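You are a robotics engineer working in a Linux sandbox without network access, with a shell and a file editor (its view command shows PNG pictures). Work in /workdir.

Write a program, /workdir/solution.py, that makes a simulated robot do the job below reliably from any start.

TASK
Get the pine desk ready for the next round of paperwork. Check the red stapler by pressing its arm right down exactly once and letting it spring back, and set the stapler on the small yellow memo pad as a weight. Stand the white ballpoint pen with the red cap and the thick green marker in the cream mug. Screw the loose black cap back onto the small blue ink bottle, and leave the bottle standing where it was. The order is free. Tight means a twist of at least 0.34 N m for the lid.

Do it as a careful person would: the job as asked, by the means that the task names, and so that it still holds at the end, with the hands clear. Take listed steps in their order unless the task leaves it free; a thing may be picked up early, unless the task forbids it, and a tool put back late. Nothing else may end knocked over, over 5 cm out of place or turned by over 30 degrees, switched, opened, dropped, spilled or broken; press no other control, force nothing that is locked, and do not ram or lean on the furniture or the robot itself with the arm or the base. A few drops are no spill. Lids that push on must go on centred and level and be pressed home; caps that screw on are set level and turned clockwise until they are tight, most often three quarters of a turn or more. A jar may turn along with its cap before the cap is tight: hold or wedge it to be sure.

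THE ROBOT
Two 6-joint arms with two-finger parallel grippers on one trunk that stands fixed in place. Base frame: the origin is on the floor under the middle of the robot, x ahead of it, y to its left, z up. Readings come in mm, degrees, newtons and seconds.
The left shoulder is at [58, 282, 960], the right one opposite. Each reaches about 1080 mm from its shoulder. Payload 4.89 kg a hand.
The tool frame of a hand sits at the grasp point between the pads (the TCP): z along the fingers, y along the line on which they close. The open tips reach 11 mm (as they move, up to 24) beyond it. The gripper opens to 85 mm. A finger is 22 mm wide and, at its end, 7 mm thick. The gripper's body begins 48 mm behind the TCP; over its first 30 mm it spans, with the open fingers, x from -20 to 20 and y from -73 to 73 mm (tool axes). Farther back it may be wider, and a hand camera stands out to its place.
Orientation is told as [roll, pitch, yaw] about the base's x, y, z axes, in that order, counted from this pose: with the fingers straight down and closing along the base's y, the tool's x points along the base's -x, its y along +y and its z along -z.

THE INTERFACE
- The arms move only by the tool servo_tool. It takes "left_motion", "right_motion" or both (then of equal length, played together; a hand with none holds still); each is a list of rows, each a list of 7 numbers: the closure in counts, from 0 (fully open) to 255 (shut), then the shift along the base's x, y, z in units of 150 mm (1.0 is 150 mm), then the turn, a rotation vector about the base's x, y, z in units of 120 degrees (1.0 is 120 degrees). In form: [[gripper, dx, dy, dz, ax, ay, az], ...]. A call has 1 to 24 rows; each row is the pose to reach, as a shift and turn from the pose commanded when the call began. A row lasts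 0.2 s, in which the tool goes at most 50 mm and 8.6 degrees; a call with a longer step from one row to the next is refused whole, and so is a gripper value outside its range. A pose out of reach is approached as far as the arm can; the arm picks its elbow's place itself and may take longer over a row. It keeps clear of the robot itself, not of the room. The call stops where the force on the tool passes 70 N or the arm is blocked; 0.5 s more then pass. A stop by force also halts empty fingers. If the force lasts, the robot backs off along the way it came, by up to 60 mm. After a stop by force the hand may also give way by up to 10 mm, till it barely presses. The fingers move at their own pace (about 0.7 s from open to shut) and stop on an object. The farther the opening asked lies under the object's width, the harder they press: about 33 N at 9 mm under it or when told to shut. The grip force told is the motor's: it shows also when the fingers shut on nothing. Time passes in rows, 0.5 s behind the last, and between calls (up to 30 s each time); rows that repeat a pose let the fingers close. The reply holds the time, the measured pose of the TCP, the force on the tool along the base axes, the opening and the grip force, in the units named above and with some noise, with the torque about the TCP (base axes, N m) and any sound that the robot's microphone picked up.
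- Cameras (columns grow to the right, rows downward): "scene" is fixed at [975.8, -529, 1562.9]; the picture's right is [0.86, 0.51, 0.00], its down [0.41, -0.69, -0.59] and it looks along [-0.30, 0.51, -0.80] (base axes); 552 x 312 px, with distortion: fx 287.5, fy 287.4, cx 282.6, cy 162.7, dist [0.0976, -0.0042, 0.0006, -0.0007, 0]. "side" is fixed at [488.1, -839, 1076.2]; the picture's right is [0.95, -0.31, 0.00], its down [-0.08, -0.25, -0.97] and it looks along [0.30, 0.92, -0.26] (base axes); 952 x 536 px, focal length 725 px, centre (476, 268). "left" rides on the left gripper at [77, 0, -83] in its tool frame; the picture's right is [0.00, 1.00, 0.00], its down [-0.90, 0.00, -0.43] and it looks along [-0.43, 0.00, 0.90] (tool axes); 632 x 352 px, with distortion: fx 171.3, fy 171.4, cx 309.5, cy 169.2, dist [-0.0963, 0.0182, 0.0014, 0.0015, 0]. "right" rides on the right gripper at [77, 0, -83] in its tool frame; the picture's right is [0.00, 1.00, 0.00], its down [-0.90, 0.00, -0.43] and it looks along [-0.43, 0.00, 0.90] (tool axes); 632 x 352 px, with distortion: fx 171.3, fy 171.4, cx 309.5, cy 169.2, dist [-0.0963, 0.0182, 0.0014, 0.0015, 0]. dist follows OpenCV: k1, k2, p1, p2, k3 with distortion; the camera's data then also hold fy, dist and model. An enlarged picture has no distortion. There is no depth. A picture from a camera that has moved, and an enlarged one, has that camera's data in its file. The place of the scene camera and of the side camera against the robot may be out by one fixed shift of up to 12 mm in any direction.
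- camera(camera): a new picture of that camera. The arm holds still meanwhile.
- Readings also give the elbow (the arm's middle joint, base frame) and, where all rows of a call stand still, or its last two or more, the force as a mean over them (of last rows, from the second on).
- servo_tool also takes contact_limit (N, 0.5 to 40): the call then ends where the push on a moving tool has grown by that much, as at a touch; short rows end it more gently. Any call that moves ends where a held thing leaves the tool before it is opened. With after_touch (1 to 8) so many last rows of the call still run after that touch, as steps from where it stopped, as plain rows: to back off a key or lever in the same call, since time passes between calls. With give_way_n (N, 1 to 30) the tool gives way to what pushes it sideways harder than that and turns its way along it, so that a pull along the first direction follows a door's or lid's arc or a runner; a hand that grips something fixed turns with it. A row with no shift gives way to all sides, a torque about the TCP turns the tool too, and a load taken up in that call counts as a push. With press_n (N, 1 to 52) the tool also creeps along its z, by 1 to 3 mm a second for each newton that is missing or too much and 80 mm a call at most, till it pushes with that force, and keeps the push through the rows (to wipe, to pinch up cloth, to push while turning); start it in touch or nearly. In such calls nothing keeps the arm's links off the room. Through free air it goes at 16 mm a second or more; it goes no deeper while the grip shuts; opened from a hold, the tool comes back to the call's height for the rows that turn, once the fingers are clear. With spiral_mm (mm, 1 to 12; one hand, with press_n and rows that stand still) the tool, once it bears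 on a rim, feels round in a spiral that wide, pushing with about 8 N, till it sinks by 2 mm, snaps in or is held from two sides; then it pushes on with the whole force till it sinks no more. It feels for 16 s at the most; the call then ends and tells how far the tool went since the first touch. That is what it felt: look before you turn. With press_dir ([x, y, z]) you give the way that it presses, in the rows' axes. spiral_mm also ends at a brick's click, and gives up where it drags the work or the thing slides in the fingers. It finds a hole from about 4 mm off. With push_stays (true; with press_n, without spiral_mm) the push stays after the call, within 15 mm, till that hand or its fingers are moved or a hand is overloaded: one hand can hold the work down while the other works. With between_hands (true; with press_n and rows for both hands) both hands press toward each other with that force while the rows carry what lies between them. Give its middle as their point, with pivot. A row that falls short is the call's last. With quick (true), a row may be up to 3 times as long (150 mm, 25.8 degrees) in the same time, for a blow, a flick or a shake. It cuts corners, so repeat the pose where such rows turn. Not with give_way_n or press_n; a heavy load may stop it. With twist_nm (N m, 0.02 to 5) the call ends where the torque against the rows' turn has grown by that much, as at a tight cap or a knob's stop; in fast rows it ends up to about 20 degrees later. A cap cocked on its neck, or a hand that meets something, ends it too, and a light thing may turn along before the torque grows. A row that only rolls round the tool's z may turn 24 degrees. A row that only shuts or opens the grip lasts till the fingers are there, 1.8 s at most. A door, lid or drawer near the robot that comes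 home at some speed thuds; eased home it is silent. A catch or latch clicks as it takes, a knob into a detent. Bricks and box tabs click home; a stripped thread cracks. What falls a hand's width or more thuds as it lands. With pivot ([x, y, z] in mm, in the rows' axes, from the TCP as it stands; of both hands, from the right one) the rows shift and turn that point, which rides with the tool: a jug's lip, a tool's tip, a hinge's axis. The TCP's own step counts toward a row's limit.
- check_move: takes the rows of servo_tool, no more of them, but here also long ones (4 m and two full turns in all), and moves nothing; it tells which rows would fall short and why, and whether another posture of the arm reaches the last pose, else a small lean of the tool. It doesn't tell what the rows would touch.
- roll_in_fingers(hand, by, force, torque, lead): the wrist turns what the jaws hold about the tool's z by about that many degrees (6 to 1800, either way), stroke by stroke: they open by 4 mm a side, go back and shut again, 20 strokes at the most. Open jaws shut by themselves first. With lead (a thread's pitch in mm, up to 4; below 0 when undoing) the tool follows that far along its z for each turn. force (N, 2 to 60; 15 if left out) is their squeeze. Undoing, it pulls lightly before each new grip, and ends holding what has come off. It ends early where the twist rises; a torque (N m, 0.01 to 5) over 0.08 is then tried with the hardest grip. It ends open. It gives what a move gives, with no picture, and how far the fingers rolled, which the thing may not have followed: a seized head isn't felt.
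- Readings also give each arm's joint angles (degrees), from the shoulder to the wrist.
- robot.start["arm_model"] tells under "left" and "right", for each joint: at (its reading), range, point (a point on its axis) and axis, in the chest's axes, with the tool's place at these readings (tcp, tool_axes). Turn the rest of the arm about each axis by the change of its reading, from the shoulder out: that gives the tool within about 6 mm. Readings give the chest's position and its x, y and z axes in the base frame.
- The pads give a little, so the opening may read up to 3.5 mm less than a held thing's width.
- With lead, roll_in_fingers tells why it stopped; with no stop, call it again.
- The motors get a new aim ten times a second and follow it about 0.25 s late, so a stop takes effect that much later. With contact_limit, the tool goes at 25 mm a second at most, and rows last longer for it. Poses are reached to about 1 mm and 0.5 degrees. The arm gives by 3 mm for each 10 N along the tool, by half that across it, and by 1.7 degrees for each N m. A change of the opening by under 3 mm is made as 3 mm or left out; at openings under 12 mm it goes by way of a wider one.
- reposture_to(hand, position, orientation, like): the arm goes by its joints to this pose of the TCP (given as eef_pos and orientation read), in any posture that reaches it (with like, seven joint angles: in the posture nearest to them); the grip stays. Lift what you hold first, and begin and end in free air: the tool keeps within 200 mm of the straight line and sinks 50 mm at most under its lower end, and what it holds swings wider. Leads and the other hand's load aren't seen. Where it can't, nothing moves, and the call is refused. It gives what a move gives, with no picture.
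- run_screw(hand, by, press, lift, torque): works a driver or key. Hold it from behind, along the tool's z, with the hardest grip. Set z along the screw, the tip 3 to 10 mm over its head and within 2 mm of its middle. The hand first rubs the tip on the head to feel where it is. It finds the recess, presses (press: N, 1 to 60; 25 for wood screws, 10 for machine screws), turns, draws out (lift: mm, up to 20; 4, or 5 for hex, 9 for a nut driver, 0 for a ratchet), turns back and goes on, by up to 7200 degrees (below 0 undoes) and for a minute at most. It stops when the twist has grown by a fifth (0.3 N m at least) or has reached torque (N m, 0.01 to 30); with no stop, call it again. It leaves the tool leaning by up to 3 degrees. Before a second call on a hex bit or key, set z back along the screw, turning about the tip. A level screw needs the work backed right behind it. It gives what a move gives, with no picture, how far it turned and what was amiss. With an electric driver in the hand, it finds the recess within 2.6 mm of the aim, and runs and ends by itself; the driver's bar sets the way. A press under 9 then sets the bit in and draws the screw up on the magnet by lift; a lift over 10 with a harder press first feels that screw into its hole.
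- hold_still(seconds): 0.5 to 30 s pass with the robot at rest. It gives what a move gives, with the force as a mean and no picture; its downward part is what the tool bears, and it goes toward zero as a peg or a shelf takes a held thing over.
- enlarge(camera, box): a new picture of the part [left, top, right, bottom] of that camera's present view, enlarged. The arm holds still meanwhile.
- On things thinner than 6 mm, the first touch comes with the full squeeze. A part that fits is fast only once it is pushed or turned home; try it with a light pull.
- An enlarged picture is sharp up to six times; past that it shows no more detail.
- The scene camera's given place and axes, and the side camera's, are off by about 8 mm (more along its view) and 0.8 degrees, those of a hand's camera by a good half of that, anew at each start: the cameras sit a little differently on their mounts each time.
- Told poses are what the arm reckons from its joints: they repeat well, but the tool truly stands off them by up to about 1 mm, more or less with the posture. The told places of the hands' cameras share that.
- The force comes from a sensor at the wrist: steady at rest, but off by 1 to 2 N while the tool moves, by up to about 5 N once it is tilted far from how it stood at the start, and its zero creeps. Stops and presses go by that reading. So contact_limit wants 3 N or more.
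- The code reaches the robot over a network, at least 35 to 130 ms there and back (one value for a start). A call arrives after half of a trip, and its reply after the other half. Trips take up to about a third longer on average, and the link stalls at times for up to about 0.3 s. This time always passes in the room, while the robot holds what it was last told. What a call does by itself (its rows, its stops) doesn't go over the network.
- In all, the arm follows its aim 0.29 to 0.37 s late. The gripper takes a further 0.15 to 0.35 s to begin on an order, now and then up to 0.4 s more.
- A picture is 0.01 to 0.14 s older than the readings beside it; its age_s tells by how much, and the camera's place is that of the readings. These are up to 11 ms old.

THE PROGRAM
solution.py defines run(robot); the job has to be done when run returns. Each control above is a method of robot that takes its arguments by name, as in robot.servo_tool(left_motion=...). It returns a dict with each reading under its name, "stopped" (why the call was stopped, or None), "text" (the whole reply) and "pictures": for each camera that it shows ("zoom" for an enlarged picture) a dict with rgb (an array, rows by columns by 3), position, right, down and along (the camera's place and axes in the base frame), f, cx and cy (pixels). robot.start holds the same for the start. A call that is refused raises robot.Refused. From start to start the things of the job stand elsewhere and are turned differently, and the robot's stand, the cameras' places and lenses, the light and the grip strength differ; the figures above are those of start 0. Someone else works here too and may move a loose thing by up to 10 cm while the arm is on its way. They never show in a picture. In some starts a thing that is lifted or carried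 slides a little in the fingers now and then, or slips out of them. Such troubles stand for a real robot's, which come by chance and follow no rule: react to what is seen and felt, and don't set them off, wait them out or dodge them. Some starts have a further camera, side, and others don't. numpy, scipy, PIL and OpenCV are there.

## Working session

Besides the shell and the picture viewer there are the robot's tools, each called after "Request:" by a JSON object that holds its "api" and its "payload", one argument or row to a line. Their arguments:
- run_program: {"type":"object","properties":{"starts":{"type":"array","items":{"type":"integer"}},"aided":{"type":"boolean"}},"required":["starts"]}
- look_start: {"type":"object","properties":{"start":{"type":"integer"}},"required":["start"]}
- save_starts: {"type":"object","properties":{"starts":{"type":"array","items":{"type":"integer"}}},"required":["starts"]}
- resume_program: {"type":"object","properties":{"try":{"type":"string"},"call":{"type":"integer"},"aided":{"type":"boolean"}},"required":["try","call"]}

Start 0 reads:
clock: 0.0
left_eef_pos: [661.5, 278.8, 1024.6]
left_orientation: [0.0, 0.0, 0.0]
left_contact_force: [0.0, 0.0, 0.0]
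left_moment: [0.0, 0.0, 0.0]
left_width: 85.0
left_finger_force: 0.0
left_joint angles: [0.6, 16.9, 0.0, 87.8, 104.8, 90.0, 0.6]
left_elbow: [184.1, 412.1, 1367.1]
right_eef_pos: [587.4, -299.7, 999.2]
right_orientation: [0.0, 0.0, 0.0]
right_contact_force: [0.0, 0.0, 0.0]
right_moment: [0.0, 0.0, 0.0]
right_width: 85.0
right_finger_force: 0.1
right_joint angles: [-1.5, 7.9, 0.0, 103.0, 110.8, 90.0, -1.4]
right_elbow: [118.0, -415.1, 1380.8]
chest position: [-0.1, -0.0, 959.9]
chest axes: [[1.0, -0.0004, 0.0], [0.0004, 1.0, 0.0], [0.0, 0.0, 1.0]]
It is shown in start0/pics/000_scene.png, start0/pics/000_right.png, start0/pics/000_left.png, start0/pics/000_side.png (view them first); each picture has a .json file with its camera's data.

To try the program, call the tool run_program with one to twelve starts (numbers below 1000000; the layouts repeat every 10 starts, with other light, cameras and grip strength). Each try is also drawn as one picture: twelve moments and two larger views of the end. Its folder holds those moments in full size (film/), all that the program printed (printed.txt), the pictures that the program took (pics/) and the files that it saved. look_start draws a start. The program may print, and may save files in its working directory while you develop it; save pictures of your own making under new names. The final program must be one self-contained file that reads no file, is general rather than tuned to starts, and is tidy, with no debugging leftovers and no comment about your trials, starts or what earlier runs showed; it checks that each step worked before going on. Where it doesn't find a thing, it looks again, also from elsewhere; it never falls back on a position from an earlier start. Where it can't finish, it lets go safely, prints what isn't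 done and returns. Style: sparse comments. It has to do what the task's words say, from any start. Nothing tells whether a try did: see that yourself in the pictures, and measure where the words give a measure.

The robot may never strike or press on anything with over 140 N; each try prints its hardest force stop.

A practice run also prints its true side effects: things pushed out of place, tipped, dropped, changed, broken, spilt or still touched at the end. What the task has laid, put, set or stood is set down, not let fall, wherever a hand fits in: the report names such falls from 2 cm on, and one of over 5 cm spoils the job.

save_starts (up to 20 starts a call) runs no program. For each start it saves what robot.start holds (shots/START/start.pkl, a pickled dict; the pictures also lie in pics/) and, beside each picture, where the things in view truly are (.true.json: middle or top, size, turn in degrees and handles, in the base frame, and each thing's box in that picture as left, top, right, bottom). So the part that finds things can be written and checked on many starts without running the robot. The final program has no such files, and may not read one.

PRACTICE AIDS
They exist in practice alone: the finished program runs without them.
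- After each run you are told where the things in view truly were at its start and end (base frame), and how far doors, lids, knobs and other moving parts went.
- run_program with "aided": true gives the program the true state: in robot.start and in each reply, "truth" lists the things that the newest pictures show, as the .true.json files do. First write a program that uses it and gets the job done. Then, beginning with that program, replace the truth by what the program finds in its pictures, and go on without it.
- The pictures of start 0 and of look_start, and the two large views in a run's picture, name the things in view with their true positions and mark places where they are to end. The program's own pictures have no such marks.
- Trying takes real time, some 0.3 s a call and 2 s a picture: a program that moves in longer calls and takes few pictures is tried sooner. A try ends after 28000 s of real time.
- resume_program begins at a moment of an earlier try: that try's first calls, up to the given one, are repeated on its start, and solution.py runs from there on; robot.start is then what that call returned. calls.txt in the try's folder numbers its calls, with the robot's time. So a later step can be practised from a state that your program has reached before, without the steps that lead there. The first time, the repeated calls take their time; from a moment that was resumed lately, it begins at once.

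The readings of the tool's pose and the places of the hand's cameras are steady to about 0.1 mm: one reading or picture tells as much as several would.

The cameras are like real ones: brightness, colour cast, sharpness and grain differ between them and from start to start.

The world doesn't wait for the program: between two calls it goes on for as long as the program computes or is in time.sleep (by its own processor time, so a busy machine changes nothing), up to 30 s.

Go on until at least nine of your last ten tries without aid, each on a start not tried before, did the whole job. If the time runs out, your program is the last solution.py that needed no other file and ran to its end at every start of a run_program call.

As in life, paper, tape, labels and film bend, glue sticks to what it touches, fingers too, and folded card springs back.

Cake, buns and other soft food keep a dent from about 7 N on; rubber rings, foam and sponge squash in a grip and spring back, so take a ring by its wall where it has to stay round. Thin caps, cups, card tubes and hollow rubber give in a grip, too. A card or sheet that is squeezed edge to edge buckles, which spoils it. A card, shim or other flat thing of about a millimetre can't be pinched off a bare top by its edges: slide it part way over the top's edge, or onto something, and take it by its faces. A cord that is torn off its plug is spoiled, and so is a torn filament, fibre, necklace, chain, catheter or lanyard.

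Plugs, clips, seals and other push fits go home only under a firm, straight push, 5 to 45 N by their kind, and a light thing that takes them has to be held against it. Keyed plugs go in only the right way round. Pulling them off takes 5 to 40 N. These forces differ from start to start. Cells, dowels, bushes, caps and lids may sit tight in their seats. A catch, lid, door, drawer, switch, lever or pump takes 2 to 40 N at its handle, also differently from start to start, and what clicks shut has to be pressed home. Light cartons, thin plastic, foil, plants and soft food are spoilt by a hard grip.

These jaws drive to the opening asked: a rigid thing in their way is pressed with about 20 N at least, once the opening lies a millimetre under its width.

```bash
cd /workdir; ls -laR . | head -50; for f in start0/pics/*.json; do echo $f; cat $f; echo; done; nproc; python3 -V
```

```text
.:
total 16
drwxr-xr-x  4 agent agent 4096 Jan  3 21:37 .
drwxr-xr-x 22 root  root  4096 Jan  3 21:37 ..
drwxr-xr-x  2 agent agent 4096 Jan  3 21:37 pics
drwxr-xr-x  3 agent agent 4096 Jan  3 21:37 start0

./pics:
total 8
drwxr-xr-x 2 agent agent 4096 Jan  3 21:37 .
drwxr-xr-x 4 agent agent 4096 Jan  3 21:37 ..

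./start0:
total 12
drwxr-xr-x 3 agent agent 4096 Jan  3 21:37 .
drwxr-xr-x 4 agent agent 4096 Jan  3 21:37 ..
drwxr-xr-x 2 agent agent 4096 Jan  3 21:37 pics

./start0/pics:
total 1660
drwxr-xr-x 2 agent agent   4096 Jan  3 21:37 .
drwxr-xr-x 3 agent agent   4096 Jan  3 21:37 ..
-rw-r--r-- 1 agent agent    270 Jan  1  1970 000_left.json
-rw-r--r-- 1 agent agent 311202 Jan  1  1970 000_left.png
-rw-r--r-- 1 agent agent    273 Jan  1  1970 000_right.json
-rw-r--r-- 1 agent agent 299362 Jan  1  1970 000_right.png
-rw-r--r-- 1 agent agent    274 Jan  1  1970 000_scene.json
-rw-r--r-- 1 agent agent 276122 Jan  1  1970 000_scene.png
-rw-r--r-- 1 agent agent    197 Jan  1  1970 000_side.json
-rw-r--r-- 1 agent agent 778952 Jan  1  1970 000_side.png
start0/pics/000_left.json
{"position": [584.9, 278.4, 1107.6], "right": [-0.0006, 1.0, 0.0005], "down": [0.9022, 0.0002, 0.4312], "along": [0.4312, 0.0007, -0.9022], "f": 171.3, "cx": 309.5, "cy": 169.2, "fy": 171.4, "dist": [-0.0963, 0.0182, 0.0014, 0.0015, 0], "model": "radial", "age_s": 0.07}
start0/pics/000_right.json
{"position": [511.3, -299.4, 1083.4], "right": [-0.0003, 1.0, 0.0014], "down": [0.9025, -0.0003, 0.4309], "along": [0.4309, 0.0013, -0.9025], "f": 171.3, "cx": 309.5, "cy": 169.2, "fy": 171.4, "dist": [-0.0963, 0.0182, 0.0014, 0.0015, 0], "model": "radial", "age_s": 0.073}
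start0/pics/000_scene.json
{"position": [975.8, -529.0, 1562.9], "right": [0.8617, 0.5074, 0.0], "down": [0.4078, -0.6926, -0.595], "along": [-0.3019, 0.5127, -0.8037], "f": 287.5, "cx": 282.6, "cy": 162.7, "fy": 287.4, "dist": [0.0976, -0.0042, 0.0006, -0.0007, 0], "model": "radial", "age_s": 0.078}
start0/pics/000_side.json
{"position": [488.1, -839.0, 1076.2], "right": [0.9496, -0.3135, 0.0], "down": [-0.0816, -0.2471, -0.9655], "along": [0.3027, 0.9169, -0.2602], "f": 724.9, "cx": 476.0, "cy": 268.0, "age_s": 0.079}
2
Python 3.13.15
```

View /workdir/start0/pics/000_scene.png

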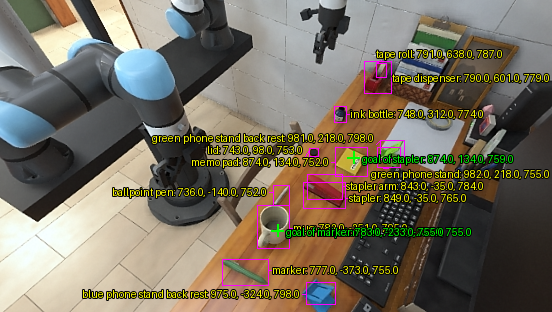

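View /workdir/start0/pics/000_right.png

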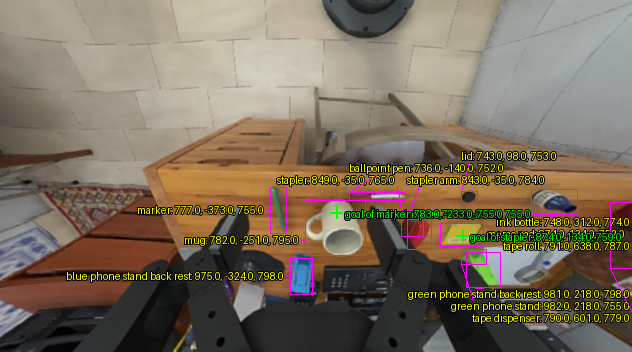

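View /workdir/start0/pics/000_left.png

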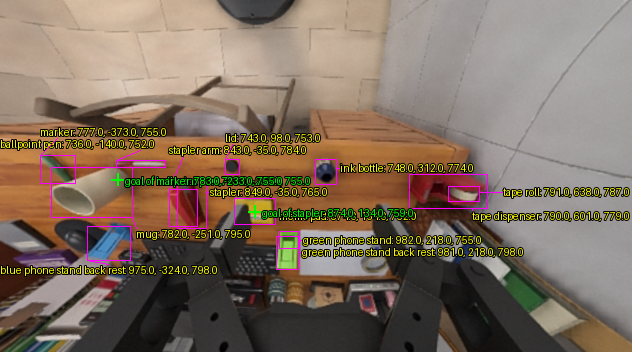

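View /workdir/start0/pics/000_side.png

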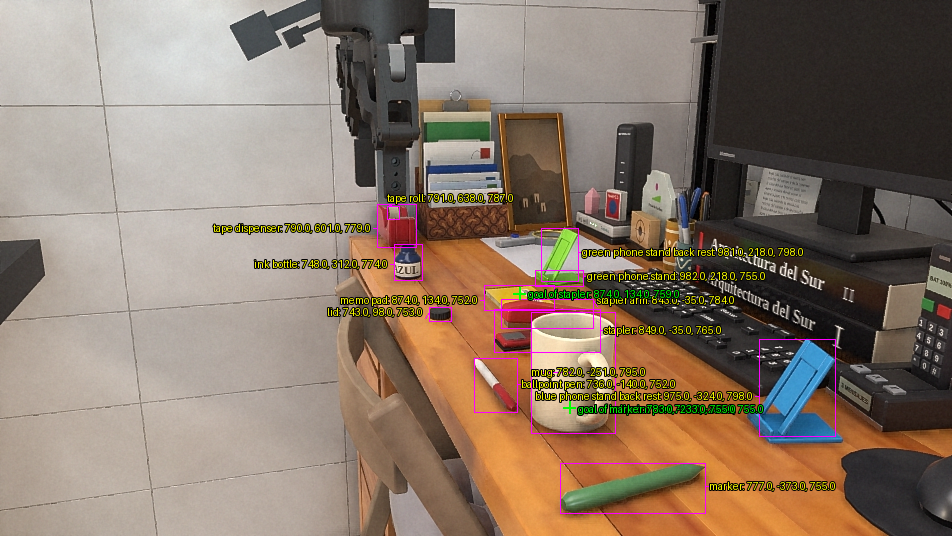

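Request:
{"api": "save_starts", "payload": {
  "starts": [0,1,2,3,4,5,6,7,8,9,10,11,12,13,14,15,16,17,18,19]
}}

```text
shots/0: start.pkl, pics/000_scene.true.json, pics/000_right.true.json, pics/000_left.true.json, pics/000_side.true.json
shots/1: start.pkl, pics/000_scene.true.json, pics/000_right.true.json, pics/000_left.true.json, pics/000_side.true.json
shots/2: start.pkl, pics/000_scene.true.json, pics/000_right.true.json, pics/000_left.true.json, pics/000_side.true.json
shots/3: start.pkl, pics/000_scene.true.json, pics/000_right.true.json, pics/000_left.true.json, pics/000_side.true.json
shots/4: start.pkl, pics/000_scene.true.json, pics/000_right.true.json, pics/000_left.true.json, pics/000_side.true.json
shots/5: start.pkl, pics/000_scene.true.json, pics/000_right.true.json, pics/000_left.true.json, pics/000_side.true.json
shots/6: start.pkl, pics/000_scene.true.json, pics/000_right.true.json, pics/000_left.true.json, pics/000_side.true.json
shots/7: start.pkl, pics/000_scene.true.json, pics/000_right.true.json, pics/000_left.true.json, pics/000_side.true.json
shots/8: start.pkl, pics/000_scene.true.json, pics/000_right.true.json, pics/000_left.true.json, pics/000_side.true.json
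shots/9: start.pkl, pics/000_scene.true.json, pics/000_right.true.json, pics/000_left.true.json, pics/000_side.true.json
shots/10: start.pkl, pics/000_scene.true.json, pics/000_right.true.json, pics/000_left.true.json, pics/000_side.true.json
shots/11: start.pkl, pics/000_scene.true.json, pics/000_right.true.json, pics/000_left.true.json, pics/000_side.true.json
shots/12: start.pkl, pics/000_scene.true.json, pics/000_right.true.json, pics/000_left.true.json, pics/000_side.true.json
shots/13: start.pkl, pics/000_scene.true.json, pics/000_right.true.json, pics/000_left.true.json, pics/000_side.true.json
shots/14: start.pkl, pics/000_scene.true.json, pics/000_right.true.json, pics/000_left.true.json, pics/000_side.true.json
shots/15: start.pkl, pics/000_scene.true.json, pics/000_right.true.json, pics/000_left.true.json, pics/000_side.true.json
shots/16: start.pkl, pics/000_scene.true.json, pics/000_right.true.json, pics/000_left.true.json, pics/000_side.true.json
shots/17: start.pkl, pics/000_scene.true.json, pics/000_right.true.json, pics/000_left.true.json, pics/000_side.true.json
shots/18: start.pkl, pics/000_scene.true.json, pics/000_right.true.json, pics/000_left.true.json, pics/000_side.true.json
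shots/19: start.pkl, pics/000_scene.true.json, pics/000_right.true.json, pics/000_left.true.json, pics/000_side.true.json
```

```bash
cd /workdir; ls -R shots/0; cat shots/0/pics/000_scene.true.json; echo; python3 -c "
import pickle
d=pickle.load(open('shots/0/start.pkl','rb'))
for k,v in d.items():
    if k=='pictures':
        for c,p in v.items(): print(c,{a:(b if a!='rgb' else b.shape) for a,b in p.items()})
    else: print(k,repr(v))
"; python3 -c "import cv2,scipy,numpy;print(cv2.__version__,scipy.__version__,numpy.__version__)"; pip list 2>/dev/null; free -g
```

```text
shots/0:
pics
start.pkl

shots/0/pics:
000_left.json
000_left.png
000_left.true.json
000_right.json
000_right.png
000_right.true.json
000_scene.json
000_scene.png
000_scene.true.json
000_side.json
000_side.png
000_side.true.json
{"time_s": 0.0, "things": [{"name": "stapler arm", "centre": [843.0, -35.0, 784.0], "handles": [[804.0, -34.0, 803.0]], "moves": "turns", "axis": [-0.03, -1.0, 0.0], "pivot": [901.0, -36.0, 772.0], "now": -0.0, "shut_open": [0.0, 7.0], "box": [307, 174, 342, 199]}, {"name": "stapler", "centre": [849.0, -35.0, 765.0], "size": [40.0, 135.0, 34.0], "yaw": -92.0, "tilt": 0, "foot_top_z": [748.0, 782.0], "box": [303, 182, 345, 208]}, {"name": "memo pad", "centre": [874.0, 134.0, 752.0], "size": [100.0, 75.0, 8.0], "yaw": -92.0, "tilt": 0, "foot_top_z": [748.0, 756.0], "box": [335, 147, 367, 176]}, {"name": "ballpoint pen", "centre": [736.0, -140.0, 752.0], "size": [9.0, 11.0, 138.0], "yaw": 88.0, "tilt": 90, "foot_top_z": [748.0, 757.0], "box": [273, 185, 289, 205]}, {"name": "mug", "top": [783.0, -233.0, 755.0], "size": [51.0, 51.0], "yaw": -92.0}, {"name": "marker", "centre": [777.0, -373.0, 755.0], "size": [17.0, 138.0, 14.0], "yaw": 96.0, "tilt": 0, "foot_top_z": [748.0, 762.0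], "box": [222, 259, 268, 285]}, {"name": "ink bottle", "centre": [748.0, 312.0, 774.0], "size": [44.0, 44.0, 53.0], "yaw": -30.0, "tilt": 0, "foot_top_z": [748.0, 801.0], "box": [334, 106, 346, 122]}, {"name": "mug", "centre": [782.0, -251.0, 795.0], "size": [116.0, 78.0, 95.0], "yaw": -92.0, "tilt": 0, "foot_top_z": [748.0, 843.0], "handles": [[781.0, -304.0, 803.0]], "box": [257, 205, 289, 248]}, {"name": "lid", "centre": [743.0, 98.0, 753.0], "size": [30.0, 30.0, 11.0], "yaw": -92.0, "tilt": 0, "foot_top_z": [748.0, 759.0], "box": [309, 148, 318, 156]}, {"name": "green phone stand back rest", "centre": [981.0, 218.0, 798.0], "handles": [[995.0, 218.0, 825.0]], "moves": "turns", "axis": [0.03, 1.0, 0.0], "pivot": [960.0, 219.0, 756.0], "now": 27.0, "shut_open": [10.0, 84.0], "box": [380, 140, 404, 159]}, {"name": "green phone stand", "centre": [982.0, 218.0, 755.0], "size": [54.0, 70.0, 14.0], "yaw": -92.0, "tilt": 0, "foot_top_z": [748.0, 762.0], "box": [377, 147, 400, 167]}, {"name": "tape dispenser", "centre": [790.0, 601.0, 779.0], "size": [52.0, 148.0, 63.0], "yaw": 178.0, "tilt": 0, "foot_top_z": [748.0, 811.0], "box": [364, 61, 391, 93]}, {"name": "blue phone stand back rest", "centre": [975.0, -324.0, 798.0], "handles": [[988.0, -328.0, 825.0]], "moves": "turns", "axis": [0.29, 0.96, 0.0], "pivot": [954.0, -317.0, 756.0], "now": 27.0, "shut_open": [10.0, 84.0], "box": [306, 282, 335, 304]}, {"name": "tape roll", "centre": [791.0, 638.0, 787.0], "size": [56.0, 56.0, 19.0], "yaw": -92.0, "tilt": 90, "foot_top_z": [756.0, 819.0], "box": [376, 63, 386, 77]}]}
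stopped None
text 'clock: 0.0\nleft_eef_pos: [661.5, 278.8, 1024.6]\nleft_orientation: [0.0, 0.0, 0.0]\nleft_contact_force: [0.0, 0.0, 0.0]\nleft_moment: [0.0, 0.0, 0.0]\nleft_width: 85.0\nleft_finger_force: 0.0\nleft_joint angles: [0.6, 16.9, 0.0, 87.8, 104.8, 90.0, 0.6]\nleft_elbow: [184.1, 412.1, 1367.1]\nright_eef_pos: [587.4, -299.7, 999.2]\nright_orientation: [0.0, 0.0, 0.0]\nright_contact_force: [0.0, 0.0, 0.0]\nright_moment: [0.0, 0.0, 0.0]\nright_width: 85.0\nright_finger_force: 0.1\nright_joint angles: [-1.5, 7.9, 0.0, 103.0, 110.8, 90.0, -1.4]\nright_elbow: [118.0, -415.1, 1380.8]\nchest position: [-0.1, -0.0, 959.9]\nchest axes: [[1.0, -0.0004, 0.0], [0.0004, 1.0, 0.0], [0.0, 0.0, 1.0]]'
clock 0.0
left_eef_pos [661.5, 278.8, 1024.6]
left_orientation [0.0, 0.0, 0.0]
left_contact_force [0.0, 0.0, 0.0]
left_moment [0.0, 0.0, 0.0]
left_width 85.0
left_finger_force 0.0
left_joint angles [0.6, 16.9, 0.0, 87.8, 104.8, 90.0, 0.6]
left_elbow [184.1, 412.1, 1367.1]
right_eef_pos [587.4, -299.7, 999.2]
right_orientation [0.0, 0.0, 0.0]
right_contact_force [0.0, 0.0, 0.0]
right_moment [0.0, 0.0, 0.0]
right_width 85.0
right_finger_force 0.1
right_joint angles [-1.5, 7.9, 0.0, 103.0, 110.8, 90.0, -1.4]
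right_elbow [118.0, -415.1, 1380.8]
chest position [-0.1, -0.0, 959.9]
chest axes [[1.0, -0.0004, 0.0], [0.0004, 1.0, 0.0], [0.0, 0.0, 1.0]]
scene {'position': array([ 975.8, -529. , 1562.9]), 'right': array([0.8617, 0.5074, 0.    ]), 'down': array([ 0.4078, -0.6926, -0.595 ]), 'along': array([-0.3019,  0.5127, -0.8037]), 'f': 287.5, 'cx': 282.6, 'cy': 162.7, 'fy': 287.4, 'dist': array([ 0.0976, -0.0042,  0.0006, -0.0007,  0.    ]), 'model': 'radial', 'age_s': 0.078, 'rgb': (312, 552, 3)}
right {'position': array([ 511.3, -299.4, 1083.4]), 'right': array([-3.0e-04,  1.0e+00,  1.4e-03]), 'down': array([ 9.025e-01, -3.000e-04,  4.309e-01]), 'along': array([ 0.4309,  0.0013, -0.9025]), 'f': 171.3, 'cx': 309.5, 'cy': 169.2, 'fy': 171.4, 'dist': array([-0.0963,  0.0182,  0.0014,  0.0015,  0.    ]), 'model': 'radial', 'age_s': 0.073, 'rgb': (352, 632, 3)}
left {'position': array([ 584.9,  278.4, 1107.6]), 'right': array([-6.e-04,  1.e+00,  5.e-04]), 'down': array([9.022e-01, 2.000e-04, 4.312e-01]), 'along': array([ 4.312e-01,  7.000e-04, -9.022e-01]), 'f': 171.3, 'cx': 309.5, 'cy': 169.2, 'fy': 171.4, 'dist': array([-0.0963,  0.0182,  0.0014,  0.0015,  0.    ]), 'model': 'radial', 'age_s': 0.07, 'rgb': (352, 632, 3)}
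side {'position': array([ 488.1, -839. , 1076.2]), 'right': array([ 0.9496, -0.3135,  0.    ]), 'down': array([-0.0816, -0.2471, -0.9655]), 'along': array([ 0.3027,  0.9169, -0.2602]), 'f': 724.9, 'cx': 476.0, 'cy': 268.0, 'age_s': 0.079, 'rgb': (536, 952, 3)}
arm_model {'left': {'at': [0.64, 16.95, 0.0, 87.81, 104.77, 89.97, 0.65], 'range': [[-170.0, 170.0], [-95.0, 112.0], [0.0, 0.0], [2.0, 164.0], [-66.0, 273.0], [-170.0, 170.0], [-175.0, 175.0]], 'point': [[60.0, 420.0, 0.0], [58.5, 282.0, 0.0], [58.5, 282.0, 0.0], [183.8, 411.6, 406.5], [562.8, 407.3, 306.6], [561.4, 280.4, 306.6], [661.4, 279.2, 206.7]], 'axis': [[0.0, 0.0, -1.0], [0.0112, 0.9999, 0.0], [0.0, 0.0, 0.0], [0.0112, 0.9999, 0.0], [-0.0112, -0.9999, 0.0], [0.9999, -0.0112, 0.0002], [-0.0002, 0.0006, 1.0]], 'slides': [False, False, False, False, False, False, False], 'tcp': [661.5, 279.1, 64.6], 'tool_axes': [[-1.0, 0.0, -0.0002], [0.0, 1.0, -0.0006], [0.0002, -0.0006, -1.0]]}, 'right': {'at': [-1.46, 7.88, 0.0, 102.99, 110.84, 89.99, -1.45], 'range': [[-170.0, 170.0], [-95.0, 112.0], [0.0, 0.0], [2.0, 164.0], [-66.0, 273.0], [-170.0, 170.0], [-175.0, 175.0]], 'point': [[60.0, -420.0, 0.0], [63.5, -282.0, 0.0], [63.5, -282.0, 0.0], [118.4, -414.5, 421.0], [484.6, -423.8, 281.4], [487.8, -296.8, 281.4], [587.7, -299.4, 181.3]], 'axis': [[0.0, 0.0, 1.0], [0.0254, 0.9997, 0.0], [0.0, 0.0, 0.0], [0.0254, 0.9997, 0.0], [-0.0254, -0.9997, 0.0], [-0.9997, 0.0254, 0.0004], [-0.0004, 0.0002, -1.0]], 'slides': [False, False, False, False, False, False, False], 'tcp': [587.7, -299.3, 39.3], 'tool_axes': [[-1.0, 0.0001, 0.0004], [0.0001, 1.0, 0.0002], [-0.0004, 0.0002, -1.0]]}}
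4.12.0 1.16.1 2.3.5
               total        used        free      shared  buff/cache   available
Mem:               3           0           3           0           0           3
Swap:              0           0           0
```

```bash
cd /workdir; cat > truth.py <<'E'
import json,glob,pickle
def truth(s):
    T={}
    for f in glob.glob(f'/workdir/shots/{s}/pics/*.true.json'):
        for t in json.load(open(f))['things']:
            n=t['name']+('_top' if 'top' in t else '')
            T[n]=t
    return T
def start(s): return pickle.load(open(f'/workdir/shots/{s}/start.pkl','rb'))
E
python3 -c "
from truth import *
for s in range(20):
    T=truth(s); d=start(s)
    print('==',s,d['left_eef_pos'],d['right_eef_pos'],d['chest position'],[(c,p['rgb'].shape,p['f']) for c,p in d['pictures'].items()], d['pictures']['scene']['position'], d['pictures'].get('side',{}).get('position'))
    if s<12:
      for n,t in sorted(T.items()):
        print('  ',n,t.get('centre',t.get('top')),t.get('size'),t.get('yaw'),t.get('tilt'),t.get('foot_top_z'),t.get('handles',''),t.get('pivot',''),t.get('shut_open',''))
"
```

```text
== 0 [661.5, 278.8, 1024.6] [587.4, -299.7, 999.2] [-0.1, -0.0, 959.9] [('scene', (312, 552, 3), 287.5), ('right', (352, 632, 3), 171.3), ('left', (352, 632, 3), 171.3), ('side', (536, 952, 3), 724.9)] [ 975.8 -529.  1562.9] [ 488.1 -839.  1076.2]
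   ballpoint pen [736.0, -140.0, 752.0] [9.0, 11.0, 138.0] 88.0 90 [748.0, 757.0]   
   blue phone stand back rest [975.0, -324.0, 798.0] None None None None [[988.0, -328.0, 825.0]] [954.0, -317.0, 756.0] [10.0, 84.0]
   green phone stand [982.0, 218.0, 755.0] [54.0, 70.0, 14.0] -92.0 0 [748.0, 762.0]   
   green phone stand back rest [981.0, 218.0, 798.0] None None None None [[995.0, 218.0, 825.0]] [960.0, 219.0, 756.0] [10.0, 84.0]
   ink bottle [748.0, 312.0, 774.0] [44.0, 44.0, 53.0] -30.0 0 [748.0, 801.0]   
   lid [743.0, 98.0, 753.0] [30.0, 30.0, 11.0] -92.0 0 [748.0, 759.0]   
   marker [777.0, -373.0, 755.0] [17.0, 138.0, 14.0] 96.0 0 [748.0, 762.0]   
   memo pad [874.0, 134.0, 752.0] [100.0, 75.0, 8.0] -92.0 0 [748.0, 756.0]   
   mug [782.0, -251.0, 795.0] [116.0, 78.0, 95.0] -92.0 0 [748.0, 843.0] [[781.0, -304.0, 803.0]]  
   mug_top [783.0, -233.0, 755.0] [51.0, 51.0] -92.0 None None   
   stapler [849.0, -35.0, 765.0] [40.0, 135.0, 34.0] -92.0 0 [748.0, 782.0]   
   stapler arm [843.0, -35.0, 784.0] None None None None [[804.0, -34.0, 803.0]] [901.0, -36.0, 772.0] [0.0, 7.0]
   tape dispenser [790.0, 601.0, 779.0] [52.0, 148.0, 63.0] 178.0 0 [748.0, 811.0]   
   tape roll [791.0, 638.0, 787.0] [56.0, 56.0, 19.0] -92.0 90 [756.0, 819.0]   
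== 1 [680.2, 171.9, 1000.1] [708.4, -357.1, 1015.5] [-0.0, -0.2, 960.1] [('scene', (312, 552, 3), 390.3), ('right', (352, 632, 3), 171.3), ('left', (352, 632, 3), 171.3), ('side', (536, 952, 3), 736.3)] [1324.5  102.8 1611.2] [  70.8 -671.5 1277.7]
   ballpoint pen [740.0, -209.0, 761.0] [9.0, 11.0, 138.0] 83.0 90 [756.0, 765.0]   
   blue phone stand [962.0, -412.0, 763.0] [54.0, 70.0, 14.0] -112.0 0 [756.0, 770.0]   
   blue phone stand back rest [962.0, -412.0, 806.0] None None None None [[975.0, -417.0, 834.0]] [942.0, -404.0, 764.0] [10.0, 84.0]
   green phone stand back rest [1016.0, 127.0, 806.0] None None None None [[1030.0, 125.0, 834.0]] [994.0, 130.0, 764.0] [10.0, 84.0]
   ink bottle [935.0, 262.0, 783.0] [44.0, 44.0, 53.0] -4.0 0 [756.0, 809.0]   
   keyboard number pad three key [1026.0, -320.0, 776.0] None None None None [[1026.0, -320.0, 779.0]]  [0.0, 3.0]
   keyboard number pad two key [1028.0, -301.0, 776.0] None None None None [[1028.0, -301.0, 779.0]]  [0.0, 3.0]
   keyboard number pad zero key [1011.0, -280.0, 776.0] None None None None [[1011.0, -280.0, 779.0]]  [0.0, 3.0]
   keyboard right key [1015.0, -245.0, 776.0] None None None None [[1015.0, -245.0, 779.0]]  [0.0, 3.0]
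   lid [768.0, 29.0, 762.0] [30.0, 30.0, 11.0] -97.0 0 [756.0, 767.0]   
   marker [841.0, -496.0, 763.0] [17.0, 138.0, 14.0] 117.0 0 [756.0, 771.0]   
   memo pad [902.0, 53.0, 760.0] [100.0, 75.0, 8.0] -97.0 0 [756.0, 764.0]   
   mug [777.0, -323.0, 804.0] [116.0, 78.0, 95.0] -97.0 0 [756.0, 851.0] [[770.0, -376.0, 812.0]]  
   mug_top [779.0, -305.0, 763.0] [51.0, 51.0] -97.0 None None   
   stapler [862.0, -113.0, 773.0] [40.0, 135.0, 34.0] -97.0 0 [756.0, 790.0]   
   stapler arm [856.0, -113.0, 793.0] None None None None [[817.0, -108.0, 811.0]] [913.0, -120.0, 780.0] [0.0, 7.0]
== 2 [656.0, 358.7, 1011.7] [705.2, -381.1, 987.7] [0.1, 0.1, 960.0] [('scene', (312, 552, 3), 424.4), ('right', (352, 632, 3), 171.3), ('left', (352, 632, 3), 171.3), ('side', (536, 952, 3), 736.3)] [1358.1  115.6 1698.8] [  93.  -835.6 1091.8]
   ballpoint pen [795.0, -125.0, 749.0] [9.0, 11.0, 138.0] 87.0 90 [744.0, 754.0]   
   blue phone stand [1029.0, -315.0, 751.0] [54.0, 70.0, 14.0] -108.0 0 [744.0, 758.0]   
   blue phone stand back rest [1029.0, -315.0, 795.0] None None None None [[1042.0, -319.0, 822.0]] [1008.0, -308.0, 752.0] [10.0, 84.0]
   code card [852.0, -545.0, 626.0] [100.0, 60.0, 0.0] -93.0 0 [625.0, 626.0]   
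   ink bottle [898.0, 385.0, 771.0] [44.0, 44.0, 53.0] -133.0 0 [744.0, 797.0]   
   lid [809.0, 114.0, 750.0] [30.0, 30.0, 11.0] -93.0 0 [744.0, 755.0]   
   marker [817.0, -610.0, 752.0] [17.0, 138.0, 14.0] 70.0 0 [744.0, 759.0]   
   memo pad [941.0, 146.0, 748.0] [100.0, 75.0, 8.0] -93.0 0 [744.0, 752.0]   
   memory stick [815.0, -432.0, 629.0] [18.0, 8.0, 52.0] -93.0 90 [625.0, 633.0]   
   mouse [1061.0, -462.0, 765.0] [62.0, 102.0, 34.0] -68.0 0 [748.0, 782.0]   
   mouse pad [1051.0, -461.0, 746.0] [184.0, 156.0, 4.0] -93.0 0 [744.0, 748.0]   
   mug [839.0, -236.0, 792.0] [116.0, 78.0, 95.0] -93.0 0 [744.0, 839.0] [[835.0, -290.0, 800.0]]  
   mug_top [840.0, -219.0, 751.0] [51.0, 51.0] -93.0 None None   
   stapler [911.0, -22.0, 761.0] [40.0, 135.0, 34.0] -93.0 0 [744.0, 778.0]   
   stapler arm [905.0, -22.0, 781.0] None None None None [[866.0, -20.0, 799.0]] [963.0, -26.0, 768.0] [0.0, 7.0]
   tape dispenser [871.0, 615.0, 776.0] [52.0, 148.0, 63.0] 177.0 0 [744.0, 807.0]   
== 3 [541.7, 143.9, 1008.2] [518.2, -325.6, 1052.2] [-0.1, -0.0, 960.0] [('scene', (312, 552, 3), 424.4), ('right', (352, 632, 3), 171.3), ('left', (352, 632, 3), 171.3), ('side', (536, 952, 3), 736.3)] [1326.5 -272.4 1663.4] [  -42.4 -1109.3  1384.6]
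   ballpoint pen [766.0, -175.0, 764.0] [9.0, 11.0, 138.0] 83.0 90 [759.0, 769.0]   
   ink bottle [834.0, 265.0, 786.0] [44.0, 44.0, 53.0] -176.0 0 [759.0, 812.0]   
   lid [794.0, 63.0, 765.0] [30.0, 30.0, 11.0] -97.0 0 [759.0, 770.0]   
   marker [815.0, -573.0, 767.0] [17.0, 138.0, 14.0] 9.0 0 [759.0, 774.0]   
   memo pad [928.0, 87.0, 763.0] [100.0, 75.0, 8.0] -97.0 0 [759.0, 767.0]   
   mug [803.0, -289.0, 807.0] [116.0, 78.0, 95.0] -97.0 0 [759.0, 854.0] [[797.0, -342.0, 815.0]]  
   mug_top [806.0, -271.0, 766.0] [51.0, 51.0] -97.0 None None   
   stapler [888.0, -79.0, 776.0] [40.0, 135.0, 34.0] -97.0 0 [759.0, 793.0]   
   stapler arm [882.0, -78.0, 796.0] None None None None [[844.0, -74.0, 814.0]] [940.0, -85.0, 783.0] [0.0, 7.0]
== 4 [590.6, 304.8, 1022.1] [550.5, -278.2, 1023.1] [0.0, 0.2, 959.9] [('scene', (312, 552, 3), 316.4), ('right', (352, 632, 3), 171.3), ('left', (352, 632, 3), 171.3), ('side', (536, 952, 3), 711.4)] [ 907.5  503.2 1688.7] [ 162.4 -871.5 1269.8]
   ballpoint pen [780.0, -141.0, 753.0] [9.0, 11.0, 138.0] 89.0 90 [748.0, 758.0]   
   ink bottle [802.0, 390.0, 775.0] [44.0, 44.0, 53.0] -75.0 0 [748.0, 801.0]   
   lid [786.0, 98.0, 754.0] [30.0, 30.0, 11.0] -91.0 0 [748.0, 759.0]   
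   marker [744.0, -610.0, 756.0] [17.0, 138.0, 14.0] -18.0 0 [748.0, 763.0]   
   memo pad [917.0, 135.0, 752.0] [100.0, 75.0, 8.0] -91.0 0 [748.0, 756.0]   
   mug [827.0, -251.0, 796.0] [116.0, 78.0, 95.0] -91.0 0 [748.0, 843.0] [[826.0, -305.0, 804.0]]  
   mug_top [828.0, -233.0, 755.0] [51.0, 51.0] -91.0 None None   
   stapler [893.0, -35.0, 765.0] [40.0, 135.0, 34.0] -91.0 0 [748.0, 782.0]   
   stapler arm [886.0, -35.0, 785.0] None None None None [[848.0, -34.0, 803.0]] [944.0, -36.0, 772.0] [0.0, 7.0]
== 5 [665.7, 375.2, 1077.6] [601.8, -110.8, 991.3] [0.1, -0.0, 960.0] [('scene', (312, 552, 3), 416.5), ('right', (352, 632, 3), 171.3), ('left', (352, 632, 3), 171.3), ('side', (536, 952, 3), 623.3)] [1040.9  710.7 1430.3] [ 879.8 -837.7 1236.2]
   ballpoint pen [754.0, 5.0, 748.0] [9.0, 11.0, 138.0] 95.0 90 [743.0, 752.0]   
   green phone stand [956.0, 390.0, 750.0] [54.0, 70.0, 14.0] -85.0 0 [743.0, 757.0]   
   green phone stand back rest [955.0, 390.0, 793.0] None None None None [[969.0, 391.0, 821.0]] [934.0, 388.0, 751.0] [10.0, 84.0]
   ink bottle [723.0, 398.0, 770.0] [44.0, 44.0, 53.0] -110.0 0 [743.0, 796.0]   
   lid [733.0, 243.0, 749.0] [30.0, 30.0, 11.0] -85.0 0 [743.0, 754.0]   
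   marker [940.0, -311.0, 750.0] [17.0, 138.0, 14.0] 173.0 0 [743.0, 757.0]   
   memo pad [859.0, 294.0, 747.0] [100.0, 75.0, 8.0] -85.0 0 [743.0, 751.0]   
   mug [813.0, -99.0, 791.0] [116.0, 78.0, 95.0] -85.0 0 [743.0, 838.0] [[818.0, -153.0, 799.0]]  
   mug_top [812.0, -82.0, 750.0] [51.0, 51.0] -85.0 None None   
   stapler [854.0, 123.0, 760.0] [40.0, 135.0, 34.0] -85.0 0 [743.0, 777.0]   
   stapler arm [848.0, 122.0, 780.0] None None None None [[809.0, 119.0, 798.0]] [906.0, 127.0, 767.0] [0.0, 7.0]
== 6 [581.7, 282.5, 1098.1] [634.2, -288.3, 1050.1] [-0.0, -0.0, 960.0] [('scene', (312, 552, 3), 374.5), ('right', (352, 632, 3), 171.3), ('left', (352, 632, 3), 171.3), ('side', (536, 952, 3), 736.3)] [1106.3 -837.  1843.4] [ 253.5 -762.7 1083.3]
   ballpoint pen [794.0, -130.0, 763.0] [9.0, 11.0, 138.0] 86.0 90 [759.0, 768.0]   
   ink bottle [946.0, 352.0, 785.0] [44.0, 44.0, 53.0] -72.0 0 [759.0, 812.0]   
   lid [813.0, 108.0, 764.0] [30.0, 30.0, 11.0] -94.0 0 [759.0, 770.0]   
   marker [885.0, -394.0, 766.0] [17.0, 138.0, 14.0] -126.0 0 [759.0, 773.0]   
   memo pad [946.0, 138.0, 763.0] [100.0, 75.0, 8.0] -94.0 0 [759.0, 767.0]   
   mug [836.0, -243.0, 806.0] [116.0, 78.0, 95.0] -94.0 0 [759.0, 854.0] [[832.0, -296.0, 814.0]]  
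   mug_top [837.0, -225.0, 766.0] [51.0, 51.0] -94.0 None None   
   stapler [913.0, -30.0, 776.0] [40.0, 135.0, 34.0] -94.0 0 [759.0, 793.0]   
   stapler arm [907.0, -30.0, 795.0] None None None None [[868.0, -27.0, 814.0]] [965.0, -34.0, 783.0] [0.0, 7.0]
== 7 [563.2, 264.8, 1043.5] [667.9, -252.2, 1056.5] [0.1, -0.1, 960.0] [('scene', (312, 552, 3), 340.4), ('right', (352, 632, 3), 171.3), ('left', (352, 632, 3), 171.3), ('side', (536, 952, 3), 736.3)] [ 886.9  505.6 1677.2] [  16.7 -842.2 1071.4]
   ballpoint pen [740.0, -143.0, 750.0] [9.0, 11.0, 138.0] 88.0 90 [745.0, 754.0]   
   blue phone stand [977.0, -328.0, 752.0] [54.0, 70.0, 14.0] -107.0 0 [745.0, 759.0]   
   blue phone stand back rest [977.0, -328.0, 795.0] None None None None [[990.0, -332.0, 823.0]] [956.0, -322.0, 753.0] [10.0, 84.0]
   ink bottle [749.0, 379.0, 772.0] [44.0, 44.0, 53.0] 104.0 0 [745.0, 798.0]   
   lid [749.0, 96.0, 751.0] [30.0, 30.0, 11.0] -92.0 0 [745.0, 756.0]   
   marker [750.0, -602.0, 752.0] [17.0, 138.0, 14.0] -40.0 0 [745.0, 760.0]   
   memo pad [881.0, 131.0, 749.0] [100.0, 75.0, 8.0] -92.0 0 [745.0, 753.0]   
   mug [785.0, -254.0, 793.0] [116.0, 78.0, 95.0] -92.0 0 [745.0, 840.0] [[783.0, -307.0, 801.0]]  
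   mug_top [786.0, -236.0, 752.0] [51.0, 51.0] -92.0 None None   
   stapler [854.0, -38.0, 762.0] [40.0, 135.0, 34.0] -92.0 0 [745.0, 779.0]   
   stapler arm [848.0, -38.0, 782.0] None None None None [[809.0, -36.0, 800.0]] [906.0, -40.0, 769.0] [0.0, 7.0]
== 8 [659.4, 387.8, 1061.4] [520.0, -208.6, 1059.2] [-0.1, -0.0, 960.0] [('scene', (312, 552, 3), 382.7), ('right', (352, 632, 3), 171.3), ('left', (352, 632, 3), 171.3), ('side', (536, 952, 3), 736.3)] [1226.   535.2 1419.9] [ 234.5 -709.  1179.4]
   ballpoint pen [784.0, -89.0, 748.0] [9.0, 11.0, 138.0] 91.0 90 [743.0, 752.0]   
   clipboard jaw [948.0, 716.0, 1003.0] None None None None  [948.0, 715.0, 1005.0] [0.0, 22.0]
   ink bottle [880.0, 288.0, 770.0] [44.0, 44.0, 53.0] -51.0 0 [743.0, 796.0]   
   lid [781.0, 150.0, 749.0] [30.0, 30.0, 11.0] -89.0 0 [743.0, 754.0]   
   marker [812.0, -407.0, 750.0] [17.0, 138.0, 14.0] 77.0 0 [743.0, 757.0]   
   memo pad [910.0, 192.0, 747.0] [100.0, 75.0, 8.0] -89.0 0 [743.0, 751.0]   
   mug [836.0, -197.0, 791.0] [116.0, 78.0, 95.0] -89.0 0 [743.0, 838.0] [[837.0, -251.0, 799.0]]  
   mug_top [836.0, -179.0, 750.0] [51.0, 51.0] -89.0 None None   
   stapler [893.0, 22.0, 760.0] [40.0, 135.0, 34.0] -89.0 0 [743.0, 777.0]   
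   stapler arm [887.0, 21.0, 780.0] None None None None [[848.0, 21.0, 798.0]] [945.0, 22.0, 767.0] [0.0, 7.0]
   tape dispenser [806.0, 654.0, 775.0] [52.0, 148.0, 63.0] -179.0 0 [743.0, 806.0]   
   tape roll [805.0, 692.0, 783.0] [56.0, 56.0, 19.0] -89.0 90 [752.0, 814.0]   
== 9 [585.9, 327.1, 1062.6] [529.0, -185.4, 1027.1] [0.1, -0.2, 959.9] [('scene', (312, 552, 3), 255.7), ('right', (352, 632, 3), 171.3), ('left', (352, 632, 3), 171.3), ('side', (536, 952, 3), 736.3)] [ 884.2 -713.4 1633.2] [ 243.8 -885.7 1077.4]
   ballpoint pen [762.0, -79.0, 761.0] [9.0, 11.0, 138.0] 87.0 90 [756.0, 766.0]   
   ink bottle [887.0, 413.0, 783.0] [44.0, 44.0, 53.0] -44.0 0 [756.0, 809.0]   
   lid [774.0, 159.0, 762.0] [30.0, 30.0, 11.0] -93.0 0 [756.0, 767.0]   
   marker [743.0, -536.0, 764.0] [17.0, 138.0, 14.0] 71.0 0 [756.0, 771.0]   
   memo pad [906.0, 193.0, 760.0] [100.0, 75.0, 8.0] -93.0 0 [756.0, 764.0]   
   mug [807.0, -191.0, 804.0] [116.0, 78.0, 95.0] -93.0 0 [756.0, 851.0] [[804.0, -244.0, 812.0]]  
   mug_top [808.0, -173.0, 763.0] [51.0, 51.0] -93.0 None None   
   stapler [877.0, 24.0, 773.0] [40.0, 135.0, 34.0] -93.0 0 [756.0, 790.0]   
   stapler arm [871.0, 24.0, 793.0] None None None None [[833.0, 26.0, 811.0]] [929.0, 21.0, 780.0] [0.0, 7.0]
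== 10 [530.2, 181.2, 991.7] [594.9, -311.8, 1007.4] [0.1, -0.1, 960.0] [('scene', (312, 552, 3), 361.2), ('right', (352, 632, 3), 171.3), ('left', (352, 632, 3), 171.3), ('side', (536, 952, 3), 669.0)] [ 944.3  413.9 1631.4] [1256.9 -606.4 1228. ]
   ballpoint pen [736.0, -140.0, 758.0] [9.0, 11.0, 138.0] 88.0 90 [754.0, 763.0]   
   blue phone stand back rest [975.0, -324.0, 804.0] None None None None [[988.0, -328.0, 831.0]] [954.0, -317.0, 762.0] [10.0, 84.0]
   ink bottle [748.0, 312.0, 780.0] [44.0, 44.0, 53.0] -30.0 0 [754.0, 807.0]   
   lid [743.0, 98.0, 759.0] [30.0, 30.0, 11.0] -92.0 0 [754.0, 765.0]   
   marker [777.0, -373.0, 761.0] [17.0, 138.0, 14.0] 96.0 0 [754.0, 768.0]   
   memo pad [874.0, 134.0, 758.0] [100.0, 75.0, 8.0] -92.0 0 [754.0, 762.0]   
   mug [782.0, -251.0, 801.0] [116.0, 78.0, 95.0] -92.0 0 [754.0, 849.0] [[781.0, -304.0, 809.0]]  
   mug_top [783.0, -233.0, 761.0] [51.0, 51.0] -92.0 None None   
   stapler [849.0, -35.0, 771.0] [40.0, 135.0, 34.0] -92.0 0 [754.0, 788.0]   
   stapler arm [843.0, -35.0, 790.0] None None None None [[804.0, -34.0, 809.0]] [901.0, -36.0, 778.0] [0.0, 7.0]
== 11 [541.4, 147.4, 1013.4] [547.6, -264.2, 1059.6] [0.4, 0.0, 960.0] [('scene', (312, 552, 3), 279.0), ('right', (352, 632, 3), 171.3), ('left', (352, 632, 3), 171.3), ('side', (536, 952, 3), 736.3)] [ 835.4 -752.  1581.9] [  84.4 -699.6 1241.6]
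   ballpoint pen [740.0, -209.0, 747.0] [9.0, 11.0, 138.0] 83.0 90 [743.0, 752.0]   
   ink bottle [935.0, 262.0, 769.0] [44.0, 44.0, 53.0] -4.0 0 [743.0, 796.0]   
   lid [768.0, 29.0, 748.0] [30.0, 30.0, 11.0] -97.0 0 [743.0, 754.0]   
   marker [841.0, -496.0, 750.0] [17.0, 138.0, 14.0] 117.0 0 [743.0, 757.0]   
   memo pad [902.0, 53.0, 747.0] [100.0, 75.0, 8.0] -97.0 0 [743.0, 751.0]   
   mug [777.0, -323.0, 790.0] [116.0, 78.0, 95.0] -97.0 0 [743.0, 838.0] [[770.0, -376.0, 798.0]]  
   mug_top [779.0, -305.0, 750.0] [51.0, 51.0] -97.0 None None   
   stapler [862.0, -113.0, 760.0] [40.0, 135.0, 34.0] -97.0 0 [743.0, 777.0]   
   stapler arm [856.0, -113.0, 779.0] None None None None [[817.0, -108.0, 798.0]] [913.0, -120.0, 767.0] [0.0, 7.0]
== 12 [511.7, 228.7, 1068.6] [712.9, -239.2, 990.3] [0.1, -0.1, 960.0] [('scene', (312, 552, 3), 367.5), ('right', (352, 632, 3), 171.3), ('left', (352, 632, 3), 171.3), ('side', (536, 952, 3), 725.4)] [1258.7  504.4 1543.1] [ 151.6 -836.6 1312.6]
== 13 [513.3, 225.8, 1024.7] [572.8, -347.8, 1025.8] [0.0, 0.1, 960.0] [('scene', (312, 552, 3), 424.4), ('right', (352, 632, 3), 171.3), ('left', (352, 632, 3), 171.3), ('side', (536, 952, 3), 667.1)] [1403.1  100.3 1529. ] [  530.8 -1062.5  1191. ]
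== 14 [669.4, 330.8, 1003.2] [607.7, -280.5, 1030.2] [0.0, -0.1, 960.1] [('scene', (312, 552, 3), 424.4), ('right', (352, 632, 3), 171.3), ('left', (352, 632, 3), 171.3), ('side', (536, 952, 3), 736.3)] [1390.9  293.7 1567.8] [ -143.1 -1010.   1446.7]
== 15 [696.5, 381.2, 1049.7] [602.4, -182.6, 1010.5] [-0.0, 0.1, 959.9] [('scene', (312, 552, 3), 290.6), ('right', (352, 632, 3), 171.3), ('left', (352, 632, 3), 171.3), ('side', (536, 952, 3), 736.3)] [1260.4 -411.8 1543.8] [  17.6  572.2 1144. ]
== 16 [549.8, 263.3, 1015.4] [538.4, -156.9, 1044.6] [-0.1, 0.1, 960.1] [('scene', (312, 552, 3), 279.7), ('right', (352, 632, 3), 171.3), ('left', (352, 632, 3), 171.3), ('side', (536, 952, 3), 736.3)] [ 830.8 -658.9 1583.6] [  417.6 -1192.3  1275.3]
== 17 [533.5, 170.9, 1076.3] [666.0, -313.5, 1045.3] [0.0, -0.0, 959.9] [('scene', (312, 552, 3), 361.4), ('right', (352, 632, 3), 171.3), ('left', (352, 632, 3), 171.3), ('side', (536, 952, 3), 649.7)] [1209.6 -732.3 2018.6] [  379.7 -1012.8  1260.3]
== 18 [558.7, 281.2, 1021.1] [653.3, -188.2, 1013.1] [0.2, -0.1, 960.0] [('scene', (312, 552, 3), 354.9), ('right', (352, 632, 3), 171.3), ('left', (352, 632, 3), 171.3), ('side', (536, 952, 3), 736.3)] [1070.8  424.5 1569.3] [ 294.  -771.9 1068.9]
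== 19 [677.3, 317.2, 997.6] [537.2, -160.1, 1026.4] [0.0, -0.0, 960.1] [('scene', (312, 552, 3), 299.6), ('right', (352, 632, 3), 171.3), ('left', (352, 632, 3), 171.3), ('side', (536, 952, 3), 736.3)] [1100.7 -518.4 1704.2] [   93.9 -1199.3  1123.5]
```

```bash
cd /workdir; mkdir -p v; python3 -c "
from truth import *
import numpy as np,cv2
for cam in ['scene','side','left','right']:
    ims=[]
    for s in range(10):
        im=start(s)['pictures'][cam]['rgb']
        im=cv2.resize(im,(640,360)).copy(); cv2.putText(im,str(s),(5,25),0,1,(255,255,0),2); ims.append(im)
    ims+= [ims[0]*0]*2
    cv2.imwrite(f'v/all_{cam}.png',np.vstack([np.hstack(ims[i:i+3]) for i in range(0,12,3)])[...,::-1])
"
```

```text
(no output)
```

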